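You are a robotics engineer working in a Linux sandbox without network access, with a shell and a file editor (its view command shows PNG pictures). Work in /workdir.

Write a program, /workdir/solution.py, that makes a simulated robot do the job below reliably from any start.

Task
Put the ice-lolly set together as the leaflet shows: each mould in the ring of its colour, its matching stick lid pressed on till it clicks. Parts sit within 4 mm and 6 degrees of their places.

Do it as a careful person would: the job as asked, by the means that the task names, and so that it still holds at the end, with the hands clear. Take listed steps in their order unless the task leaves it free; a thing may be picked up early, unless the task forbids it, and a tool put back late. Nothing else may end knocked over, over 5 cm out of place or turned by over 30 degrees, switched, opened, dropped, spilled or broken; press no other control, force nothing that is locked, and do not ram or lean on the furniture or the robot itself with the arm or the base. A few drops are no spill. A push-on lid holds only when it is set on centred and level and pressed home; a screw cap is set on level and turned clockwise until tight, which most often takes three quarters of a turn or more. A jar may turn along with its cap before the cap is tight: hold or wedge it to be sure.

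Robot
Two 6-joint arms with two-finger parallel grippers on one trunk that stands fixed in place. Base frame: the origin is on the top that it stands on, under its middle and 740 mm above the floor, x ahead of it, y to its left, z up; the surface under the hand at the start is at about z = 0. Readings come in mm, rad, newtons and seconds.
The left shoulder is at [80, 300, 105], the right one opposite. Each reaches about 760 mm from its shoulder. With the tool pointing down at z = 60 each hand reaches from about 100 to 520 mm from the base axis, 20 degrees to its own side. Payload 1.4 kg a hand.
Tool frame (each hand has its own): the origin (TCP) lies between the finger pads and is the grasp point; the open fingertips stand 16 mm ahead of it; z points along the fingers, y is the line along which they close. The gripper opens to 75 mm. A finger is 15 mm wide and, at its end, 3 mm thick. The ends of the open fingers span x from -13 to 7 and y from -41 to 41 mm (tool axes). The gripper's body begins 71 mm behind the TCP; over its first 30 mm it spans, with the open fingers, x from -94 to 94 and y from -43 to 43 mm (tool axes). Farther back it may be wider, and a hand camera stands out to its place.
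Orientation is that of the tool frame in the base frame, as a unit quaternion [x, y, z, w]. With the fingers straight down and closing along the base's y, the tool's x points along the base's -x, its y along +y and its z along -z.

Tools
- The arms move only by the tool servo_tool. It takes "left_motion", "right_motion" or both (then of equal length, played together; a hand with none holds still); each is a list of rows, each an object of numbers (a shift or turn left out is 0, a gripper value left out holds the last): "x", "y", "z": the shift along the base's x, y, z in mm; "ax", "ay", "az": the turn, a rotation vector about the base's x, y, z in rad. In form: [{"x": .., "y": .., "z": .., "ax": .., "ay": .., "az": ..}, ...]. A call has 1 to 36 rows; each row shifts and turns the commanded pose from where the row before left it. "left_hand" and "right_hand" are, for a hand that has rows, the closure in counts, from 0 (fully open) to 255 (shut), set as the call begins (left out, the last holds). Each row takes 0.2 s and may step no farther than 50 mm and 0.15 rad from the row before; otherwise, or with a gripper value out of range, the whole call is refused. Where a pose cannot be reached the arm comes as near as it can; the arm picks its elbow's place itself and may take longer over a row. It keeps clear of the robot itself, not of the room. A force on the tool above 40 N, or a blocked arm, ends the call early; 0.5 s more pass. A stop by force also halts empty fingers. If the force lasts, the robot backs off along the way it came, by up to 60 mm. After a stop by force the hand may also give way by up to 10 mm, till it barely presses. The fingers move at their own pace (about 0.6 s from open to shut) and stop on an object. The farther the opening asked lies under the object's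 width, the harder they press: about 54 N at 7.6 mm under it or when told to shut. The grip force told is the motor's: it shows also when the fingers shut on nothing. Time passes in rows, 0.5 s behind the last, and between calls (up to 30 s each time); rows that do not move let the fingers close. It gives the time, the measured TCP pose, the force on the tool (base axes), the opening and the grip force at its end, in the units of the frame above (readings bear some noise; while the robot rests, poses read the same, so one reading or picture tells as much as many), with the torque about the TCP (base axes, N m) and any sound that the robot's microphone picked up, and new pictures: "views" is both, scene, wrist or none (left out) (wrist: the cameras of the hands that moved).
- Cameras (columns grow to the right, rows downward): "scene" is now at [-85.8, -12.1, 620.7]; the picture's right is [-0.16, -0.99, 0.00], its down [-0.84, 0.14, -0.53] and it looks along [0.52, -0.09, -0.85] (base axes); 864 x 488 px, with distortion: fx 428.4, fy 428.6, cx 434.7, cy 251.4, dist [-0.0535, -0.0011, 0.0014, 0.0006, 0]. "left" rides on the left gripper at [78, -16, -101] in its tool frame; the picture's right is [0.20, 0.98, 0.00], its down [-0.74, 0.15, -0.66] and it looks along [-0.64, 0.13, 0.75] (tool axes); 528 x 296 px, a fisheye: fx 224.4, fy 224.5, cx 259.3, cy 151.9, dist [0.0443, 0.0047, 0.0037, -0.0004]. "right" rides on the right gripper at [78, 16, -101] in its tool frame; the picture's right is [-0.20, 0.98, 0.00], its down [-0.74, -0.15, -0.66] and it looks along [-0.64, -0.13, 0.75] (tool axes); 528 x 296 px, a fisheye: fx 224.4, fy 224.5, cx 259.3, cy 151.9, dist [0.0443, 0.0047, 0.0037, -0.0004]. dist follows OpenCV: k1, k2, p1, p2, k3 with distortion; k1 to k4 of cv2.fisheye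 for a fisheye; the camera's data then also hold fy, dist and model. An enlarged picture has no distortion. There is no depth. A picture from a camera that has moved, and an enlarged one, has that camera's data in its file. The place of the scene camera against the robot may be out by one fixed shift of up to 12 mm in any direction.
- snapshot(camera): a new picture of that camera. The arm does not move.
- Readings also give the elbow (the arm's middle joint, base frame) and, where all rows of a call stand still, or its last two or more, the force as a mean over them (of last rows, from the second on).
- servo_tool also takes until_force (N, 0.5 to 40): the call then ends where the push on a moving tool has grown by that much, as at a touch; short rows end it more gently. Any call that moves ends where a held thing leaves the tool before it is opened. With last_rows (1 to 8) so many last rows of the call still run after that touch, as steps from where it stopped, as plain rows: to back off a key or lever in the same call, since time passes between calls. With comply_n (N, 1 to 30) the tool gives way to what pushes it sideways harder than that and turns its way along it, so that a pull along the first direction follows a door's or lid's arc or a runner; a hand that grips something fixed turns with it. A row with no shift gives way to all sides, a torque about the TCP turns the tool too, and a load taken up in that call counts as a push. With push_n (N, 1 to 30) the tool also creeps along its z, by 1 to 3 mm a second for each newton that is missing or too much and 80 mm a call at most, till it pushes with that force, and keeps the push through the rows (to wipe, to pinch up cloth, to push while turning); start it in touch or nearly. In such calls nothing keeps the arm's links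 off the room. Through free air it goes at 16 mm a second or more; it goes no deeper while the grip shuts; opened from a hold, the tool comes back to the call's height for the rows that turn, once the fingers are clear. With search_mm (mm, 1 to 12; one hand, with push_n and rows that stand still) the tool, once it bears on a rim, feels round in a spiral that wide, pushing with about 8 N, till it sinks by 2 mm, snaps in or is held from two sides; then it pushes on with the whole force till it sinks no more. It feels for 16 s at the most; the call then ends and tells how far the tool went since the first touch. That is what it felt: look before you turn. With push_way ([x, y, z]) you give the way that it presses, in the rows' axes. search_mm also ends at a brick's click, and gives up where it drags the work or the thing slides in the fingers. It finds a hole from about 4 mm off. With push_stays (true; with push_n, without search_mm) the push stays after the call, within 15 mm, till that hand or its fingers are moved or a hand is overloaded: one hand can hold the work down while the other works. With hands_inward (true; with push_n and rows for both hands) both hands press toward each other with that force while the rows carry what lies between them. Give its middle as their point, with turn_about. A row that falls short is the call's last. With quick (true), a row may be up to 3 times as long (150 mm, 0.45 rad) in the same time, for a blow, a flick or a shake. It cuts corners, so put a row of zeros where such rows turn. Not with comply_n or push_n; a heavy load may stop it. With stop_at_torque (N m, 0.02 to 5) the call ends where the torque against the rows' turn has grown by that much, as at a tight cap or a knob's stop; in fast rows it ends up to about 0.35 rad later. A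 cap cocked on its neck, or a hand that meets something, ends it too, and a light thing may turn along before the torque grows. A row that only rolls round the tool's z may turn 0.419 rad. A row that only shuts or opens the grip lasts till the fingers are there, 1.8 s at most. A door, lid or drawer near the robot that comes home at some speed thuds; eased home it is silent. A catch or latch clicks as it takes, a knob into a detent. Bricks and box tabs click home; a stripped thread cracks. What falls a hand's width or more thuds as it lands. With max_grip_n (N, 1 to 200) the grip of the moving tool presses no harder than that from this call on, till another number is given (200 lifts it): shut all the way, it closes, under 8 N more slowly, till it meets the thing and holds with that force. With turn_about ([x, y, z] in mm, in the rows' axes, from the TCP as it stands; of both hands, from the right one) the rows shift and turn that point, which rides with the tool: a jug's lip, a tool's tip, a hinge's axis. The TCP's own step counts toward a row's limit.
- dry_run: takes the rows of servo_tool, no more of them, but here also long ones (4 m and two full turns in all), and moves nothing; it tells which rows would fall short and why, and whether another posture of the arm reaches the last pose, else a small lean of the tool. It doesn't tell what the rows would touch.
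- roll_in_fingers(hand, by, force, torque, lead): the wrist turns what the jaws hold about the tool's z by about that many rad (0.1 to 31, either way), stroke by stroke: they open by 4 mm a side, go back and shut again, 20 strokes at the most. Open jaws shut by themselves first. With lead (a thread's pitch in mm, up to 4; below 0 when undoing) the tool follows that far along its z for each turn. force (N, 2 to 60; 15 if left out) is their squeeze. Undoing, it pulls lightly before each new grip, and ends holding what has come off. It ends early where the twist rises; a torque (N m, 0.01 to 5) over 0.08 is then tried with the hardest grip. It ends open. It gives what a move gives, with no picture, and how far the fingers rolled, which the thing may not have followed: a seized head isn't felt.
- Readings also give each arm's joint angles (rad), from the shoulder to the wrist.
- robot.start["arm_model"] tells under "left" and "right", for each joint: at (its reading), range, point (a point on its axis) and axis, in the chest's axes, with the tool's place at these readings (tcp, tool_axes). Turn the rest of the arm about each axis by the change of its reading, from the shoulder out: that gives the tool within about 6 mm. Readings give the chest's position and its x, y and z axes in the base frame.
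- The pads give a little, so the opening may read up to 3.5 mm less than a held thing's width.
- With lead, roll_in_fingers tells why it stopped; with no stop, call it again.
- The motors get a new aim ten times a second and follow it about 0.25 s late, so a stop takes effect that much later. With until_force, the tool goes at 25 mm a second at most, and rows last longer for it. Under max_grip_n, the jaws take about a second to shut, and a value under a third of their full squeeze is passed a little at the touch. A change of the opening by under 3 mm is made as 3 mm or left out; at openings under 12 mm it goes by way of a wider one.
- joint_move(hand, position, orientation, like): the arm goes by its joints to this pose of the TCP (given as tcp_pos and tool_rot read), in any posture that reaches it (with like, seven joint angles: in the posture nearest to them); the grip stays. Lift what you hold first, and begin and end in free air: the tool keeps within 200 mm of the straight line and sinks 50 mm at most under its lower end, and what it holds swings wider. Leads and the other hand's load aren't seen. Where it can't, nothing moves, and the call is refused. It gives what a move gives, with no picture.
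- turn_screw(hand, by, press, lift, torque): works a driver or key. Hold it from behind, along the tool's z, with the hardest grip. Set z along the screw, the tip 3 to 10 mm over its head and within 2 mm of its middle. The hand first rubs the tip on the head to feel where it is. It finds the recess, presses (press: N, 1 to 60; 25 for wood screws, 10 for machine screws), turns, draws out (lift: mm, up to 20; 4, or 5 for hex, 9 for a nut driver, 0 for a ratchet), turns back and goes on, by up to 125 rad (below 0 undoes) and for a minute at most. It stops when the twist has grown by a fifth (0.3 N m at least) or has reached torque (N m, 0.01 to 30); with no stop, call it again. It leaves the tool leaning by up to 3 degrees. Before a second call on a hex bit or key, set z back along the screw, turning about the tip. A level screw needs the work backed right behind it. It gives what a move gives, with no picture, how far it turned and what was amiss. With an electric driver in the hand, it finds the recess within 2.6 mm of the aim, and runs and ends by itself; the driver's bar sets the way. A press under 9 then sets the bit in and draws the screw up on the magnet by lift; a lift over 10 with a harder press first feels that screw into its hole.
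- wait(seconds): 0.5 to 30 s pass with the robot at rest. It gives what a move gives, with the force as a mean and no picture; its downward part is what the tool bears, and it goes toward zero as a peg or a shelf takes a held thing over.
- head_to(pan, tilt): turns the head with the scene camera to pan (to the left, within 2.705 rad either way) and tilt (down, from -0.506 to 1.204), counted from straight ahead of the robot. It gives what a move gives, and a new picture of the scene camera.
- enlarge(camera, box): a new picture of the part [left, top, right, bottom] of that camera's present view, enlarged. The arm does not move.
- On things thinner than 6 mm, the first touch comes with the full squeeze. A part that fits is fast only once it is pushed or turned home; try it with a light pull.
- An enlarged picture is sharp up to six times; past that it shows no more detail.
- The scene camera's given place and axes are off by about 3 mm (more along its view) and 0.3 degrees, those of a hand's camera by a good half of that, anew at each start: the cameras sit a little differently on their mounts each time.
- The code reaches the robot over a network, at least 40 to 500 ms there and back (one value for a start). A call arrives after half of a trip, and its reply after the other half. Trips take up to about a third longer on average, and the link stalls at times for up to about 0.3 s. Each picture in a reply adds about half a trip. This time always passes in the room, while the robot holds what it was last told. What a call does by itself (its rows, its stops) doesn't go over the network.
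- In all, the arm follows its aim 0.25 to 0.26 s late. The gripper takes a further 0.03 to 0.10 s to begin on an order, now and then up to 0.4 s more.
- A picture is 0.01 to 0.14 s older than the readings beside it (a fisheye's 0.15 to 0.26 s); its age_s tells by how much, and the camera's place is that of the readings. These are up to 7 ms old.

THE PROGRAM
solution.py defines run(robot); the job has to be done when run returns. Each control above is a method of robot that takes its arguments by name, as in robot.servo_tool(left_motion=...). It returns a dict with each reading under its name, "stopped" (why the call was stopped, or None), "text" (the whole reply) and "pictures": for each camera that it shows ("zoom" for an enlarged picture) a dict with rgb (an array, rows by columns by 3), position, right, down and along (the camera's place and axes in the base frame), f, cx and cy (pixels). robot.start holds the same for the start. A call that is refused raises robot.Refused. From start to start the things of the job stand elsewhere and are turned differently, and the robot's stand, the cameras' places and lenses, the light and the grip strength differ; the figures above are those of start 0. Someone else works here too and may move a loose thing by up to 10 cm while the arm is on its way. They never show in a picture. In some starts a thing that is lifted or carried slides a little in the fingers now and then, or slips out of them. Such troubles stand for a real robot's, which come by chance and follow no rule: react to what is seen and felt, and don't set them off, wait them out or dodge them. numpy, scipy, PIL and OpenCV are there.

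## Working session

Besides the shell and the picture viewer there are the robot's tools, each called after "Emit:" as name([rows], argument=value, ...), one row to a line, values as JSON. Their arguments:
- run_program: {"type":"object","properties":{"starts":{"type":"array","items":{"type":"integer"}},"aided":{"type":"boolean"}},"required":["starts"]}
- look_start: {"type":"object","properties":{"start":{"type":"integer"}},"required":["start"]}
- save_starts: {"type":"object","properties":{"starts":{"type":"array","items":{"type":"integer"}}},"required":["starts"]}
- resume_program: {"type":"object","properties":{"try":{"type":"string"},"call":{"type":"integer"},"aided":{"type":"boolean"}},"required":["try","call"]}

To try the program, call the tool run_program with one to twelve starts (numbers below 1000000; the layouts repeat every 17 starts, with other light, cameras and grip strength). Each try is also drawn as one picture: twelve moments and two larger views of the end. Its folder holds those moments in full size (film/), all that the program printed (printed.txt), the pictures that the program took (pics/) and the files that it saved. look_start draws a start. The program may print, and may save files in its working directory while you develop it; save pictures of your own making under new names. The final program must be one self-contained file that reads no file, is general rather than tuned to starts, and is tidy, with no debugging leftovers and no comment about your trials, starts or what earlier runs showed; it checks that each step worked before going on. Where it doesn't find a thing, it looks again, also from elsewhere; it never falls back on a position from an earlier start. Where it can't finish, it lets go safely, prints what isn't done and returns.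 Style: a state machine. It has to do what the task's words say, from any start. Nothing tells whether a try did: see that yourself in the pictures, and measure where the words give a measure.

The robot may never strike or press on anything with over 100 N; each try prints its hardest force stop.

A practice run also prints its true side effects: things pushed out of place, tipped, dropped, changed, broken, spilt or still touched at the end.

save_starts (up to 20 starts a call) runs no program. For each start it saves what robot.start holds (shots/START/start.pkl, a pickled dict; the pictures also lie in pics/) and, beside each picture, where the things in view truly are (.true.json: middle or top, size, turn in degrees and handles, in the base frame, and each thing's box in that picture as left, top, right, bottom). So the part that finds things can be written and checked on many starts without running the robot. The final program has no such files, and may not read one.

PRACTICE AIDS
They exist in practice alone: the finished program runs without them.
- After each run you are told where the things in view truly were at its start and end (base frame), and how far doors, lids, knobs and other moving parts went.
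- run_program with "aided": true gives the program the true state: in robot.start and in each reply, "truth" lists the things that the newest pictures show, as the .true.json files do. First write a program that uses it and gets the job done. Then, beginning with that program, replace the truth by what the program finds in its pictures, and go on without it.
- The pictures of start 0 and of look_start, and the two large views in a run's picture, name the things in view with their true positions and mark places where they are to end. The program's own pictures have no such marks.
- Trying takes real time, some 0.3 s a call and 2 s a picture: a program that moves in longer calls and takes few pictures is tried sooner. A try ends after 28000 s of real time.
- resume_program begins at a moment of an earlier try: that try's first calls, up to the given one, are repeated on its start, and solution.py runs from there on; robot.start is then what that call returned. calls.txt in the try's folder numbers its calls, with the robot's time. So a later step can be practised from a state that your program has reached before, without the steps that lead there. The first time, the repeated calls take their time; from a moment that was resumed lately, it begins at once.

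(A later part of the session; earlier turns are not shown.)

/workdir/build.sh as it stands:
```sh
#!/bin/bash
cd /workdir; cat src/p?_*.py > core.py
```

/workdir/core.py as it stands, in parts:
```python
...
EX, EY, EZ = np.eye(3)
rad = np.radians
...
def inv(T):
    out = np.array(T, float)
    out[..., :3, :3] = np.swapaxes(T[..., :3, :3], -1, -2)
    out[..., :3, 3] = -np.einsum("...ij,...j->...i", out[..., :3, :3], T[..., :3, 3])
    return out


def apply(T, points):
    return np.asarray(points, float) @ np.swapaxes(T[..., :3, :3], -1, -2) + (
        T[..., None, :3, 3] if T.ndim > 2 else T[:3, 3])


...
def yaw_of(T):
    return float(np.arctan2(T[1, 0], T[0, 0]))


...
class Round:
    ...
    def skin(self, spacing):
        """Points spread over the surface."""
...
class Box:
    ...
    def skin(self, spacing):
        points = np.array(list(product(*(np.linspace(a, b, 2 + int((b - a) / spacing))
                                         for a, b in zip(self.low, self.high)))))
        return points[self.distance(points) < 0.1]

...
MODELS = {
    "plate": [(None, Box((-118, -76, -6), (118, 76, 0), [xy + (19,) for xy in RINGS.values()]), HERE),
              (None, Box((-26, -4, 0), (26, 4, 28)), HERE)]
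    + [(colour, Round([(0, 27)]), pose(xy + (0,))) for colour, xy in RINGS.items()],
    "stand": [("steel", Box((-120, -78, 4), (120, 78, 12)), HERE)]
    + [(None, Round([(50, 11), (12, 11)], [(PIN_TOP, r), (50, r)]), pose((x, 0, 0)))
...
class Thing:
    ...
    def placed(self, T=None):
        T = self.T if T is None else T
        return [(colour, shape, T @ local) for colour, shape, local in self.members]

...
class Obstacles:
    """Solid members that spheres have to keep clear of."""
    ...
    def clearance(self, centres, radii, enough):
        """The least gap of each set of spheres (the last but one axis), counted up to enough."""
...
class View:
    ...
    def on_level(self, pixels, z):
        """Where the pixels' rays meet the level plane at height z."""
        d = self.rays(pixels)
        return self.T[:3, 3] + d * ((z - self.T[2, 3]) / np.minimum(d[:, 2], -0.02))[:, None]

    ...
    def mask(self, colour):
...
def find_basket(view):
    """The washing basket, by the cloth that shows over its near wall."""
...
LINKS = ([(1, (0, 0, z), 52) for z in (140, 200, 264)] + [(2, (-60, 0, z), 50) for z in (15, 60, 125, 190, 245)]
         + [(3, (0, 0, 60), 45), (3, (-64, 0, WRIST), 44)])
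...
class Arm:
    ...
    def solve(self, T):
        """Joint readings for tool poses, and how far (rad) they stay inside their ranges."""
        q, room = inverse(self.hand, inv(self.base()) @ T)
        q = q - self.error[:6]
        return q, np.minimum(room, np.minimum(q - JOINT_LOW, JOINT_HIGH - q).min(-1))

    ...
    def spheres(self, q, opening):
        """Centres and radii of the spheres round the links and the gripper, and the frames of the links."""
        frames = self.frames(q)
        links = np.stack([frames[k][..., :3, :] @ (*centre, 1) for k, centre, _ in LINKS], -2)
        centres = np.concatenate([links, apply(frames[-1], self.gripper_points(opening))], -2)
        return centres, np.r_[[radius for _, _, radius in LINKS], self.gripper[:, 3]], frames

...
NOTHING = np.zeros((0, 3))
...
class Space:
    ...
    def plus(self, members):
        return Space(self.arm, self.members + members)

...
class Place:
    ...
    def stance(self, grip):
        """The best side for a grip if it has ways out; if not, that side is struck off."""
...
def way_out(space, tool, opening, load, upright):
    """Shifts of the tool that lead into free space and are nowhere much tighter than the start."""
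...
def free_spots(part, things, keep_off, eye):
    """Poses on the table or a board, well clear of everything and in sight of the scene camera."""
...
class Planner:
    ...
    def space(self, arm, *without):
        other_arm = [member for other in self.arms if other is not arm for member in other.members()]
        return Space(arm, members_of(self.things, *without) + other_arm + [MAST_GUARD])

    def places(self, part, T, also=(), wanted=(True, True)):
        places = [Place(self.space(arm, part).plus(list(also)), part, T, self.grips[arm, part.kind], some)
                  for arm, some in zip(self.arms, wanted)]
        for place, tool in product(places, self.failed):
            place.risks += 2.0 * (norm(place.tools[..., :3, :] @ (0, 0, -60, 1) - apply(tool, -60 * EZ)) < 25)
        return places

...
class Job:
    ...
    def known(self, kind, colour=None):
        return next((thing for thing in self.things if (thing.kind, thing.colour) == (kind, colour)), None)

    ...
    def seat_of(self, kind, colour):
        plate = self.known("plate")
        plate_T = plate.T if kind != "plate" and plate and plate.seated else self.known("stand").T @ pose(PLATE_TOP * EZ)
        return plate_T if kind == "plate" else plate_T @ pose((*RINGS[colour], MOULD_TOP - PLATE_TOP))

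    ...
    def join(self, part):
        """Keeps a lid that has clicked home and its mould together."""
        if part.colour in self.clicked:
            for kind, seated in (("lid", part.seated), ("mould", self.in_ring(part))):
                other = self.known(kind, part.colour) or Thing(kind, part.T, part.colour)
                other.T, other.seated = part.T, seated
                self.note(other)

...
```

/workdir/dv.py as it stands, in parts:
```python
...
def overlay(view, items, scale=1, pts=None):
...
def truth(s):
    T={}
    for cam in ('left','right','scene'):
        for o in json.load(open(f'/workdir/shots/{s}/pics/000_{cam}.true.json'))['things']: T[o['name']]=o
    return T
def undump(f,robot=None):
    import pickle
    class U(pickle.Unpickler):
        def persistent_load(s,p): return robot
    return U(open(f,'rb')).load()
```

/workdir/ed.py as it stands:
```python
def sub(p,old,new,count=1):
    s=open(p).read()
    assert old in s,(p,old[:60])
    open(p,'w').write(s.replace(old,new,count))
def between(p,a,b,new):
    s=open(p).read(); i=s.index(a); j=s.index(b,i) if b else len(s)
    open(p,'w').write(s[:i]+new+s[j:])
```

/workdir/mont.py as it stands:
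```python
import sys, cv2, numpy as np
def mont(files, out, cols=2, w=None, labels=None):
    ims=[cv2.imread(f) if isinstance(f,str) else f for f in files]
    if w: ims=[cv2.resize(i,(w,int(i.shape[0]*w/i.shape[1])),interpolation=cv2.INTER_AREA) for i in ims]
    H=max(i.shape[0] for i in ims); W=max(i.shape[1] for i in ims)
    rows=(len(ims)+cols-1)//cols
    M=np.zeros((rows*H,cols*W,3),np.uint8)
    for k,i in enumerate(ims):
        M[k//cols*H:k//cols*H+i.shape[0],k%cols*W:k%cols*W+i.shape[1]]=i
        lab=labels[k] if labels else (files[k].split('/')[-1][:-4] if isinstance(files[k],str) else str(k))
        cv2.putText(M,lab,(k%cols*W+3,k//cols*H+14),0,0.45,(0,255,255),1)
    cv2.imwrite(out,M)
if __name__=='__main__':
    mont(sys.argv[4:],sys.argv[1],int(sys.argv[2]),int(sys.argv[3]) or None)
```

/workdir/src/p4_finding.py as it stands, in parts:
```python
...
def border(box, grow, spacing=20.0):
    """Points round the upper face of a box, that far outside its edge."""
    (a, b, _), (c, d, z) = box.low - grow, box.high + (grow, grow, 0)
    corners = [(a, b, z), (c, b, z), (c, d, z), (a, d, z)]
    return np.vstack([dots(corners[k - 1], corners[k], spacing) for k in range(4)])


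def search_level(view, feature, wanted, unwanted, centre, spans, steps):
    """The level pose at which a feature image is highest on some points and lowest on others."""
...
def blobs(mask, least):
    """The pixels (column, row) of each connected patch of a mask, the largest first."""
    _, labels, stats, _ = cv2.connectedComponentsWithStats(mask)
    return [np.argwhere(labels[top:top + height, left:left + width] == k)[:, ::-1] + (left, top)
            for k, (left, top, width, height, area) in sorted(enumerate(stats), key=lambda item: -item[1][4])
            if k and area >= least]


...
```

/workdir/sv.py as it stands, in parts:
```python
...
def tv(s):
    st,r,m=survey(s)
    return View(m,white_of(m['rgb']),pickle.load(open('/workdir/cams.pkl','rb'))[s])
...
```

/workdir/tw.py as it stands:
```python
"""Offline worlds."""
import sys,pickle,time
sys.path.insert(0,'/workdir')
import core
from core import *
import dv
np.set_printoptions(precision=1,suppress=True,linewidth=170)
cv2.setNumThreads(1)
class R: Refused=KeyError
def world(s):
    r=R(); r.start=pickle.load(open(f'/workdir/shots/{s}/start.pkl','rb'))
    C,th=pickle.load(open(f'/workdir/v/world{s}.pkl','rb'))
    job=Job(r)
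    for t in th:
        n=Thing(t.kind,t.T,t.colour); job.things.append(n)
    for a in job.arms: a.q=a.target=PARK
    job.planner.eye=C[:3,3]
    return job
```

View /workdir/v/m.png

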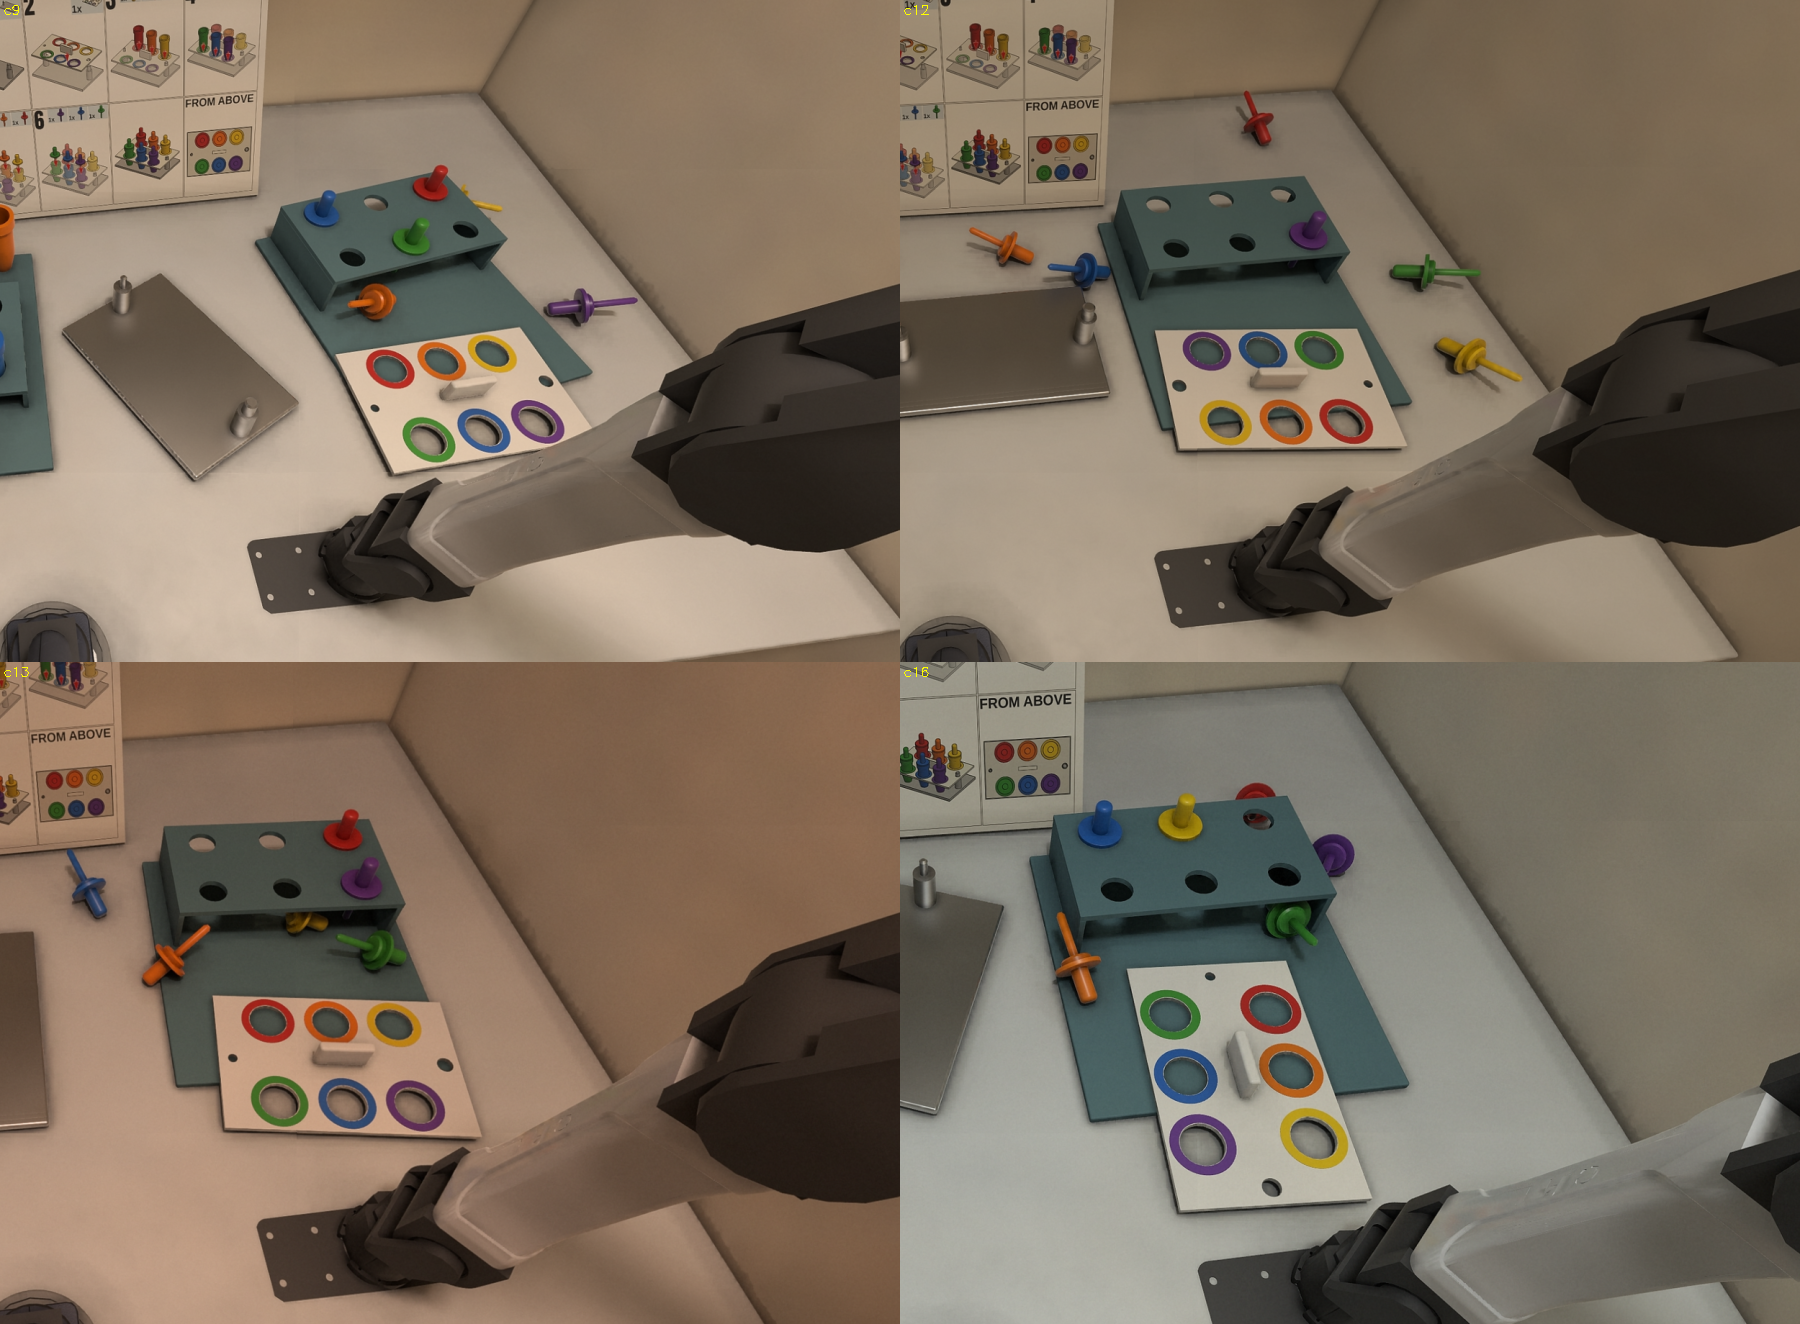

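```bash
cd /workdir; python3 - <<'E'
from tw import *
job=world(9); P=job.planner; p=job.known('plate'); seat=job.seat_of('plate',None)
print('plate',p.T[:3,3],np.degrees(yaw_of(p.T)),'seat',seat[:3,3],np.degrees(yaw_of(seat)))
S,E=P.places(p,p.T),P.places(p,seat)
for k in (0,1):
    G=S[k].grips
    for name,pl in (('take',S[k]),('put',E[k])):
        ok=np.flatnonzero(np.isfinite(pl.risks[:,0]))
        print(k,name,[(int(G.poses[i][1,1]),int(np.degrees(np.arcsin(G.poses[i][0,2]))),round(float(pl.risks[i,0]),1),bool(pl.stance(i))) for i in ok if G.poses[i][2,3]==20])
sp=list(free_spots(p,job.things,[],P.eye)); print(len(sp)); print(np.array([[*T[:3,3],np.degrees(yaw_of(T))] for T in sp]).round().tolist()[:30])
job=world(12); P=job.planner; p=job.known('lid','red'); pl=P.places(p,p.T)[1]; arm=job.arms[1]
for g,s in list(zip(*np.nonzero(np.isfinite(pl.risks))))[:8]:
    tool=pl.tools[g,s]; w=pl.grips.widths[g]
    print(w,np.degrees(pl.grips.lean[g]).round(),tool[:3,2].round(2),arm.solve(tool)[0].round(2),pl.risks[g,s].round(1),way_out(pl.space.plus(p.placed()),tool,w+14,NOTHING,False),way_out(pl.space,tool,w,apply(inv(tool)@p.T,p.skin()),False))
E
```

```text
plate [ 226.  -482.    13.7] -86.61900758760395 seat [ 300.9 -172.6   56. ] -150.54073690201815
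0 take []
0 put []
1 take [(1, -37, 1.1, False), (1, -29, 0.3, True), (1, -22, 0.2, True), (1, -15, 0.2, True), (1, -7, 0.1, True), (1, 0, 0.1, True), (1, 7, 0.1, True), (1, 15, 0.1, True), (1, 22, 0.1, True), (1, 29, 0.1, True), (1, 37, 0.1, True), (1, 45, 0.1, True), (1, 52, 0.1, True), (-1, 37, 1.2, True)]
1 put [(-1, 15, 0.3, False), (-1, 7, 0.1, True), (-1, 0, 0.1, True), (-1, -7, 0.1, True), (-1, -15, 0.1, True), (-1, -22, 0.1, True), (-1, -29, 0.1, True), (-1, -37, 0.1, True), (-1, -45, 0.1, True), (-1, -52, 0.1, True)]
0
[]
```

```bash
cd /workdir; grep -n -B3 "green mould is not where" runs/029_start1/log.txt | grep fit | cut -c1-170; grep -e "MOVED.*leaflet" -B7 runs/029_start2/log.txt | cut -c1-200 | grep -v set_fingers; python3 - <<'E'
from tw import *
for s in range(17):
    job=world(s); tr=dv.truth(s); 
    for n,o in tr.items():
        if 'leaflet' in n or 'basket' in n:
            t=job.known('leaflet' if 'leaflet' in n else 'basket')
            print(s,n[-7:],o['centre'],o['yaw'],o.get('size') if s==0 else '',apply(inv(t.T),o['centre']),round(np.degrees(yaw_of(t.T))),end=' | ')
    print()
E
```

```text
860-  fit178 measure_hold[0] green lid at [300.7 -16.  156. ] t1.8 moved [ 0.2  0.2 -0.2] 1.6d n=62 share=0.34 | vs truth [0.7 0.8 1. ] t1
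861-  fit179 seat_lid green mould at [298.4 -20.6  97. ] t0.0 moved [-1.5 -4.  -0. ] 0.0d n=15 share=0.08 REJECTED | vs truth [-1.6 -3.6 -0.5] t0
874-  fit181 measure_hold[0] green lid at [300.9 -17.1 157.6] t1.1 moved [ 0.1 -0.7  0.1] 0.6d n=84 share=0.45 | vs truth [ 2.  -0.1  0.6] t1
875-  fit182 seat_lid green mould at [300.3 -13.9  97.1] t0.0 moved [0.4 2.6 0.1] 0.0d n=25 share=0.09 REJECTED | vs truth [ 0.3  3.1 -0.4] t0
888-  fit184 measure_hold[0] green lid at [300.8 -16.  156.6] t0.2 moved [-0.   0.  -0.3] 0.3d n=93 share=0.47 | vs truth [0.8 0.  0.6] t0
889-  fit185 seat_lid green mould at [300.2 -12.8  97.2] t0.0 moved [0.2 3.7 0.2] 0.0d n=19 share=0.07 REJECTED | vs truth [ 0.2  4.2 -0.3] t0
  PLAN blue lid [ 554.5 -152.2   17.7] t71 right w16.0 lean 67 at [-7.2 -4.2 19.4] to SEAT t0 ways [[-16, -20, 48]] [[0, 0, 30]] [[0, 0, 66]] [[-12, -49, 21]] cpu 0.1
> reach blue lid call 483
   #485 t932.1 r sweep 32  off [ 1.8 -2.9  0.9] 1.1d F [-2.0, 0.5, -2.0] gap 29.9
  fit133 learn right doubt 7 miss inf marks +1 q [ 0.   0.8  0.9  1.1 -0.4  0.8] err [ 0.2 -0.2  0.2 -3.9  0.8 -2.4] [-14.4   2.9   0.4]
  fit134 reach blue lid at [ 560.8 -155.8   20.5] t73.4 moved [1.5 2.3 0.2] 2.8d n=128 share=0.74 | vs truth [1.9 2.  1.2] t71
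> grasp blue lid call 487
  MOVED leaflet [677.0, -127.0, 133.0] -> [688.0, -124.0, 133.0] t 0 call 488
--
  PLAN green lid [ 547.1 -131.6   16.4] t70 right w16.0 lean 52 at [-2.8 -2.8 25. ] to SEAT t0 ways [[-14, -35, 40]] [[0, 0, 30]] [[0, 0, 66]] [[-42, 10, 33]] cpu 0.2
> reach green lid call 599
   #601 t1148.7 r sweep 34  off [ 1.8 -2.  -0.6] 1.1d F [-1.8, 0.8, 0.0] gap 29.7
  fit163 learn right doubt 7 miss inf marks +1 q [-0.1  0.9  1.   1.  -0.7  0.7] err [ 0.2 -0.2  0.2 -3.9  0.8 -2.4] [-14.5   2.9   0.3]
  fit164 reach green lid at [ 552.6 -138.3   20.7] t71.7 moved [ 1.2 -0.5  1.6] 1.5d n=101 share=0.63 | vs truth [ 2.2 -1.1  1.1] t71
> grasp green lid call 603
  MOVED leaflet [688.0, -124.0, 133.0] -> [695.0, -121.0, 133.0] t 0 call 604




4  basket [355.0, 355.0, 45.0] 180.0  [50.7 -1.5 45. ] 0 | 
5  basket [355.0, 355.0, 45.0] 180.0  [-5.  -1.5 45. ] 0 | 



9  basket [355.0, 355.0, 45.0] 180.0  [-5.1 -1.7 45. ] 0 | 
```

```bash
cd /workdir; cat t_gap.py; python3 - <<'E'
from tw import *
import json
job=dv.undump('runs/029_start2/state_483_choose.pkl'); L=job.known('leaflet'); print('leaflet',L.T[:3,3],np.degrees(yaw_of(L.T)),'centre',apply(L.placed()[0][2],(3,0,149.5)))
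job2=dv.undump('runs/029_start2/state_599_choose.pkl'); L2=job2.known('leaflet'); print('leaflet',L2.T[:3,3],np.degrees(yaw_of(L2.T)))
rows=[json.loads(l) for l in open('runs/029_start2/track.txt')]
log=[l for l in open('runs/029_start2/log.txt') if l.startswith('   #') and 'drift' not in l]
for l,r in zip(log,rows):
    n=int(l.split()[0][1:])
    if n in (485,488,489,490,604):
        arm=job.arms[1]; q=np.array(r[5]); cen,rr,_=arm.spheres(q[None],np.array([30.])); g=Obstacles(L.placed()).clearance(cen[0][:,None],rr[:,None],50.)
        k=g.argmin(); print(l[:130].strip(),'| gap',g.min().round(1),k if k<len(LINKS) else arm.gripper[k-len(LINKS)],cen[0][k])
E
grep -h -i -A3 '"leaflet"' runs/029_start2/pics/*.json shots/2/pics/*.true.json | head; grep -e "MOVED.*basket" -B8 runs/029_start6/log.txt | cut -c1-200; python3 mont.py v/m.png 4 400 runs/029_start1/fit178.jpg runs/029_start1/fit179.jpg runs/029_start1/fit182.jpg runs/029_start1/fit185.jpg
```

```text
import sys
from core import *
from dv import undump
np.set_printoptions(precision=1,suppress=True,linewidth=200)
for f in sys.argv[1:]:
    J=undump('runs/'+f,None); a=J.arm
    print(f,'q',a.q.round(2).tolist(),'target',a.target.round(2).tolist(),'table',J.known('table').T[:3,3],np.degrees(yaw_of(J.known('table').T)))
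    c,r,fr=a.spheres(a.q[None],a.opening); c=c[0]
    for k in range(len(LINKS)):
        g=[(Obstacles(t.placed()).clearance(c[k][None],r[k],60.0).item(),t.name) for t in J.things]
        print(k,c[k],r[k],min(g))
    g=[(Obstacles(t.placed()).clearance(c[len(LINKS):],r[len(LINKS):],60.0).item(),t.name) for t in J.things]; print('gripper',sorted(g)[:2])
leaflet [ 587.5 -128.1    0. ] -0.25000000000000455 centre [ 664.8 -128.5  128. ]
leaflet [ 598.8 -128.8    0. ] 1.7499999999999951
#485 t932.1 r sweep 32  off [ 1.8 -2.9  0.9] 1.1d F [-2.0, 0.5, -2.0] gap 29.9 | gap 42.9 [-79.5  14.5 -64.   14.5   1. ] [ 609.7 -249.9  154.2]
#488 t936.4 r grasp 15 {'until_force': 12} off [ 0.8 -0.2  1.2] 0.4d F [-3.1, 0.3, -0.5] gap 29.9 | gap -2.1 [-79.5  14.5 -64.   14.5   1. ] [ 630.8 -226.9  100.7]
#489 t937.4 r settle 2  off [-0.  -0.2  1.1] 0.2d F [-0.3, -0.9, 1.4] gap 29.9 | gap -1.7 [-79.5  14.5 -64.   14.5   1. ] [ 630.2 -226.9  100.3]
#490 t939.0 r set_fingers 4 {'right_hand': 255} off [0.8 0.3 1.6] 0.2d F [-2.9, -0.9, 0.3] gap 13.1 | gap -2.4 [-79.5  14.5 -64.   14.5   1. ] [ 631.2 -226.2  100.6]
#604 t1152.8 r grasp 14 {'until_force': 12} off [1.1 0.1 1.9] 0.6d F [-1.4, -0.9, 1.7] gap 29.7 | gap -9.6 [-79.5  14.5 -64.   14.5   1. ] [ 631.3 -222.    86.3]
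> carry orange lid call 270
   #271 t603.5 l sweep 15  off [-2.6 -0.5  0.2] 0.9d F [0.1, 0.3, -1.4] gap 14.8
   #drift [-0.6 -0.4 -1. ]
  fit85 measure_hold[0] orange lid at [184.3 450.9  50.7] t71.1 moved [ 0.2 -0.5  0.1] 0.3d n=98 share=0.55 | vs truth [0.5 0.9 1.1] t71
> lay_down orange lid call 272
  fit86 learn left doubt 7 miss inf marks +0 q [ 1.3 -0.1  2.2  1.   0.5  0.2] err [-0.5 -0.  -0.4  0.2 -1.5  0. ] [-0.5 -0.5 -1.6]
   #274 t605.5 l settle 2  off [-1.4 -0.7  0.3] 0.4d F [-0.7, -1.3, 1.1] gap 14.8
   #275 t606.6 l settle 2  off [ 0.7 -0.5  0.1] 0.3d F [-1.5, -1.2, 0.0] gap 14.8
  MOVED washing basket [360.0, 555.0, 45.0] -> [371.0, 556.0, 45.0] t 0 call 276
```

View /workdir/v/m.png

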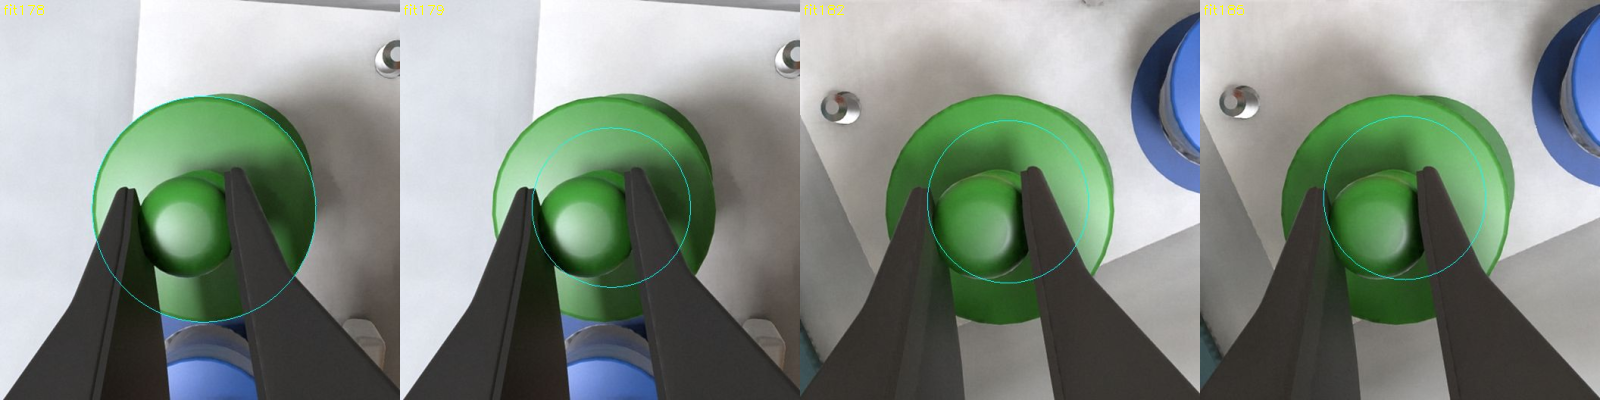

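```bash
cd /workdir; python3 - <<'E'
from sv import *
from dv import overlay
ims=[]
for s in (4,5,0,3,6,10,14,16):
    v=tv(s); b=find_basket(v); im=overlay(v,[(sh,T) for c,sh,T in b.placed()[:1]])
    m=v.mask('teal')*(v.hsv[...,1]>0.5); im[m>0]=(0,0,255)
    cv2.imwrite(f'v/c{len(ims)}.png',im[400:1100,100:1000]); ims.append(f'v/c{len(ims)}.png'); print(s,b.T[:3,3],truth(s).get('small teal t-shirt',{}).get('centre'))
import os; os.system('python3 mont.py v/m.png 4 450 '+' '.join(ims))
E
```

```text
4 [304.25 356.47   0.  ] [366.0, 349.0, 42.0]
5 [359.99 356.52   0.  ] [369.0, 349.0, 42.0]
0 [380.79 456.2    0.  ] [369.0, 449.0, 43.0]
3 [333.87 507.07   0.  ] None
6 [384.77 556.34   0.  ] None
10 [380.71 456.9    0.  ] [369.0, 449.0, 43.0]
14 [333.48 506.81   0.  ] None
16 [384.61 556.7    0.  ] None
```

View /workdir/v/m.png

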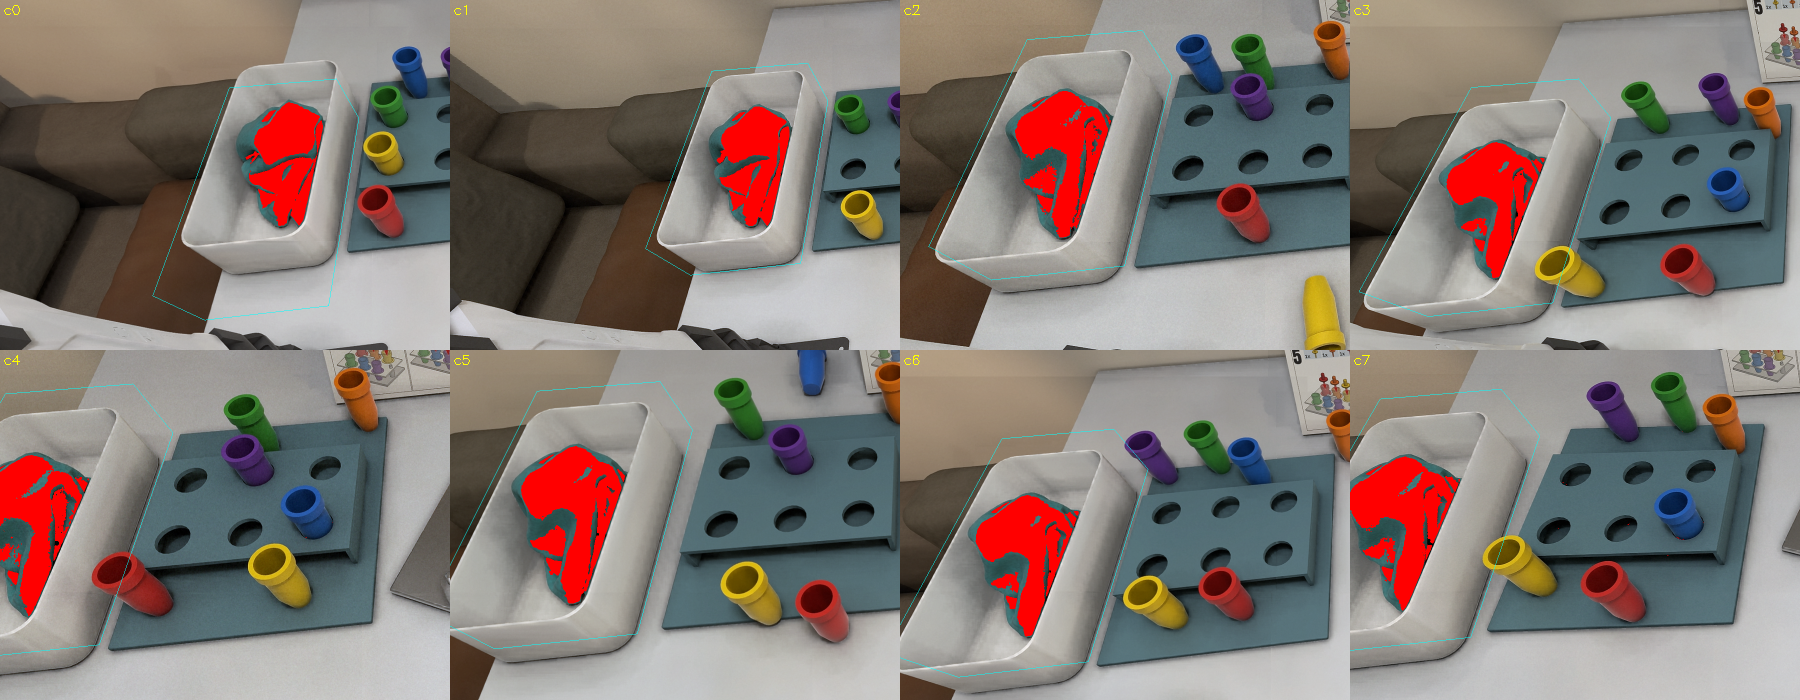

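```bash
cd /workdir; python3 - <<'E'
from ed import *
p='src/p4_finding.py'
between(p,'def find_basket','def find_rack','''def find_basket(view):
    """The washing basket, roughly by the cloth in it and then by its bright rim."""
    cloth = blobs(view.mask("teal") * (view.hsv[..., 1] > 0.5), (view.focal[0] / 25) ** 2)
    if not cloth:
        return None
    points = view.on_level(cloth[0][::20], 90)
    centre = (np.median(points[:, 0]) + 20, np.percentile(points[:, 1], 1) + 70, 0)
    grey = np.minimum(view.image.min(-1), 1.2)
    ridges = np.minimum(cv2.morphologyEx(cv2.GaussianBlur(grey, (0, 0), 1), cv2.MORPH_TOPHAT, np.ones((15, 15))), 0.12)

    def rim(grow):
        points = border(MODELS["basket"][0][1], grow, 10.0) - 2 * EZ
        return points[np.any(np.abs(points[:, :2]) < (125, 45), axis=1)]

    return Thing("basket", search_level(view, ridges, rim(-4), rim(3), centre, (90, 30, rad(15)), (3, 3, rad(1.5)))[0])


''')
E
./build.sh; python3 - <<'E'
from sv import *
import time
for s in range(17):
    v=tv(s); t=time.time(); b=find_basket(v); print(s,b.T[:2,3].round(),np.degrees(yaw_of(b.T)).round(1),round(time.time()-t,1),end='; ')
E
```

```text
0 [357. 453.] -0.2 0.3; 1 [356. 453.] 0.0 0.3; 2 [350. 454.] 0.0 0.3; 3 [306. 503.] 0.0 0.3; 4 [351. 353.] -0.2 0.3; 5 [350. 353.] -0.2 0.3; 6 [351. 554.] -0.2 0.3; 7 [351. 553.] 0.0 0.3; 8 [351. 553.] 0.0 0.3; 9 [351. 353.] -0.2 0.3; 10 [357. 454.] 0.0 0.4; 11 [307. 453.] -0.2 0.3; 12 [351. 453.] -0.2 0.4; 13 [357. 553.] 0.0 0.4; 14 [306. 504.] 0.0 0.3; 15 [351. 553.] 0.2 0.3; 16 [351. 554.] -0.2 0.4; 
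```

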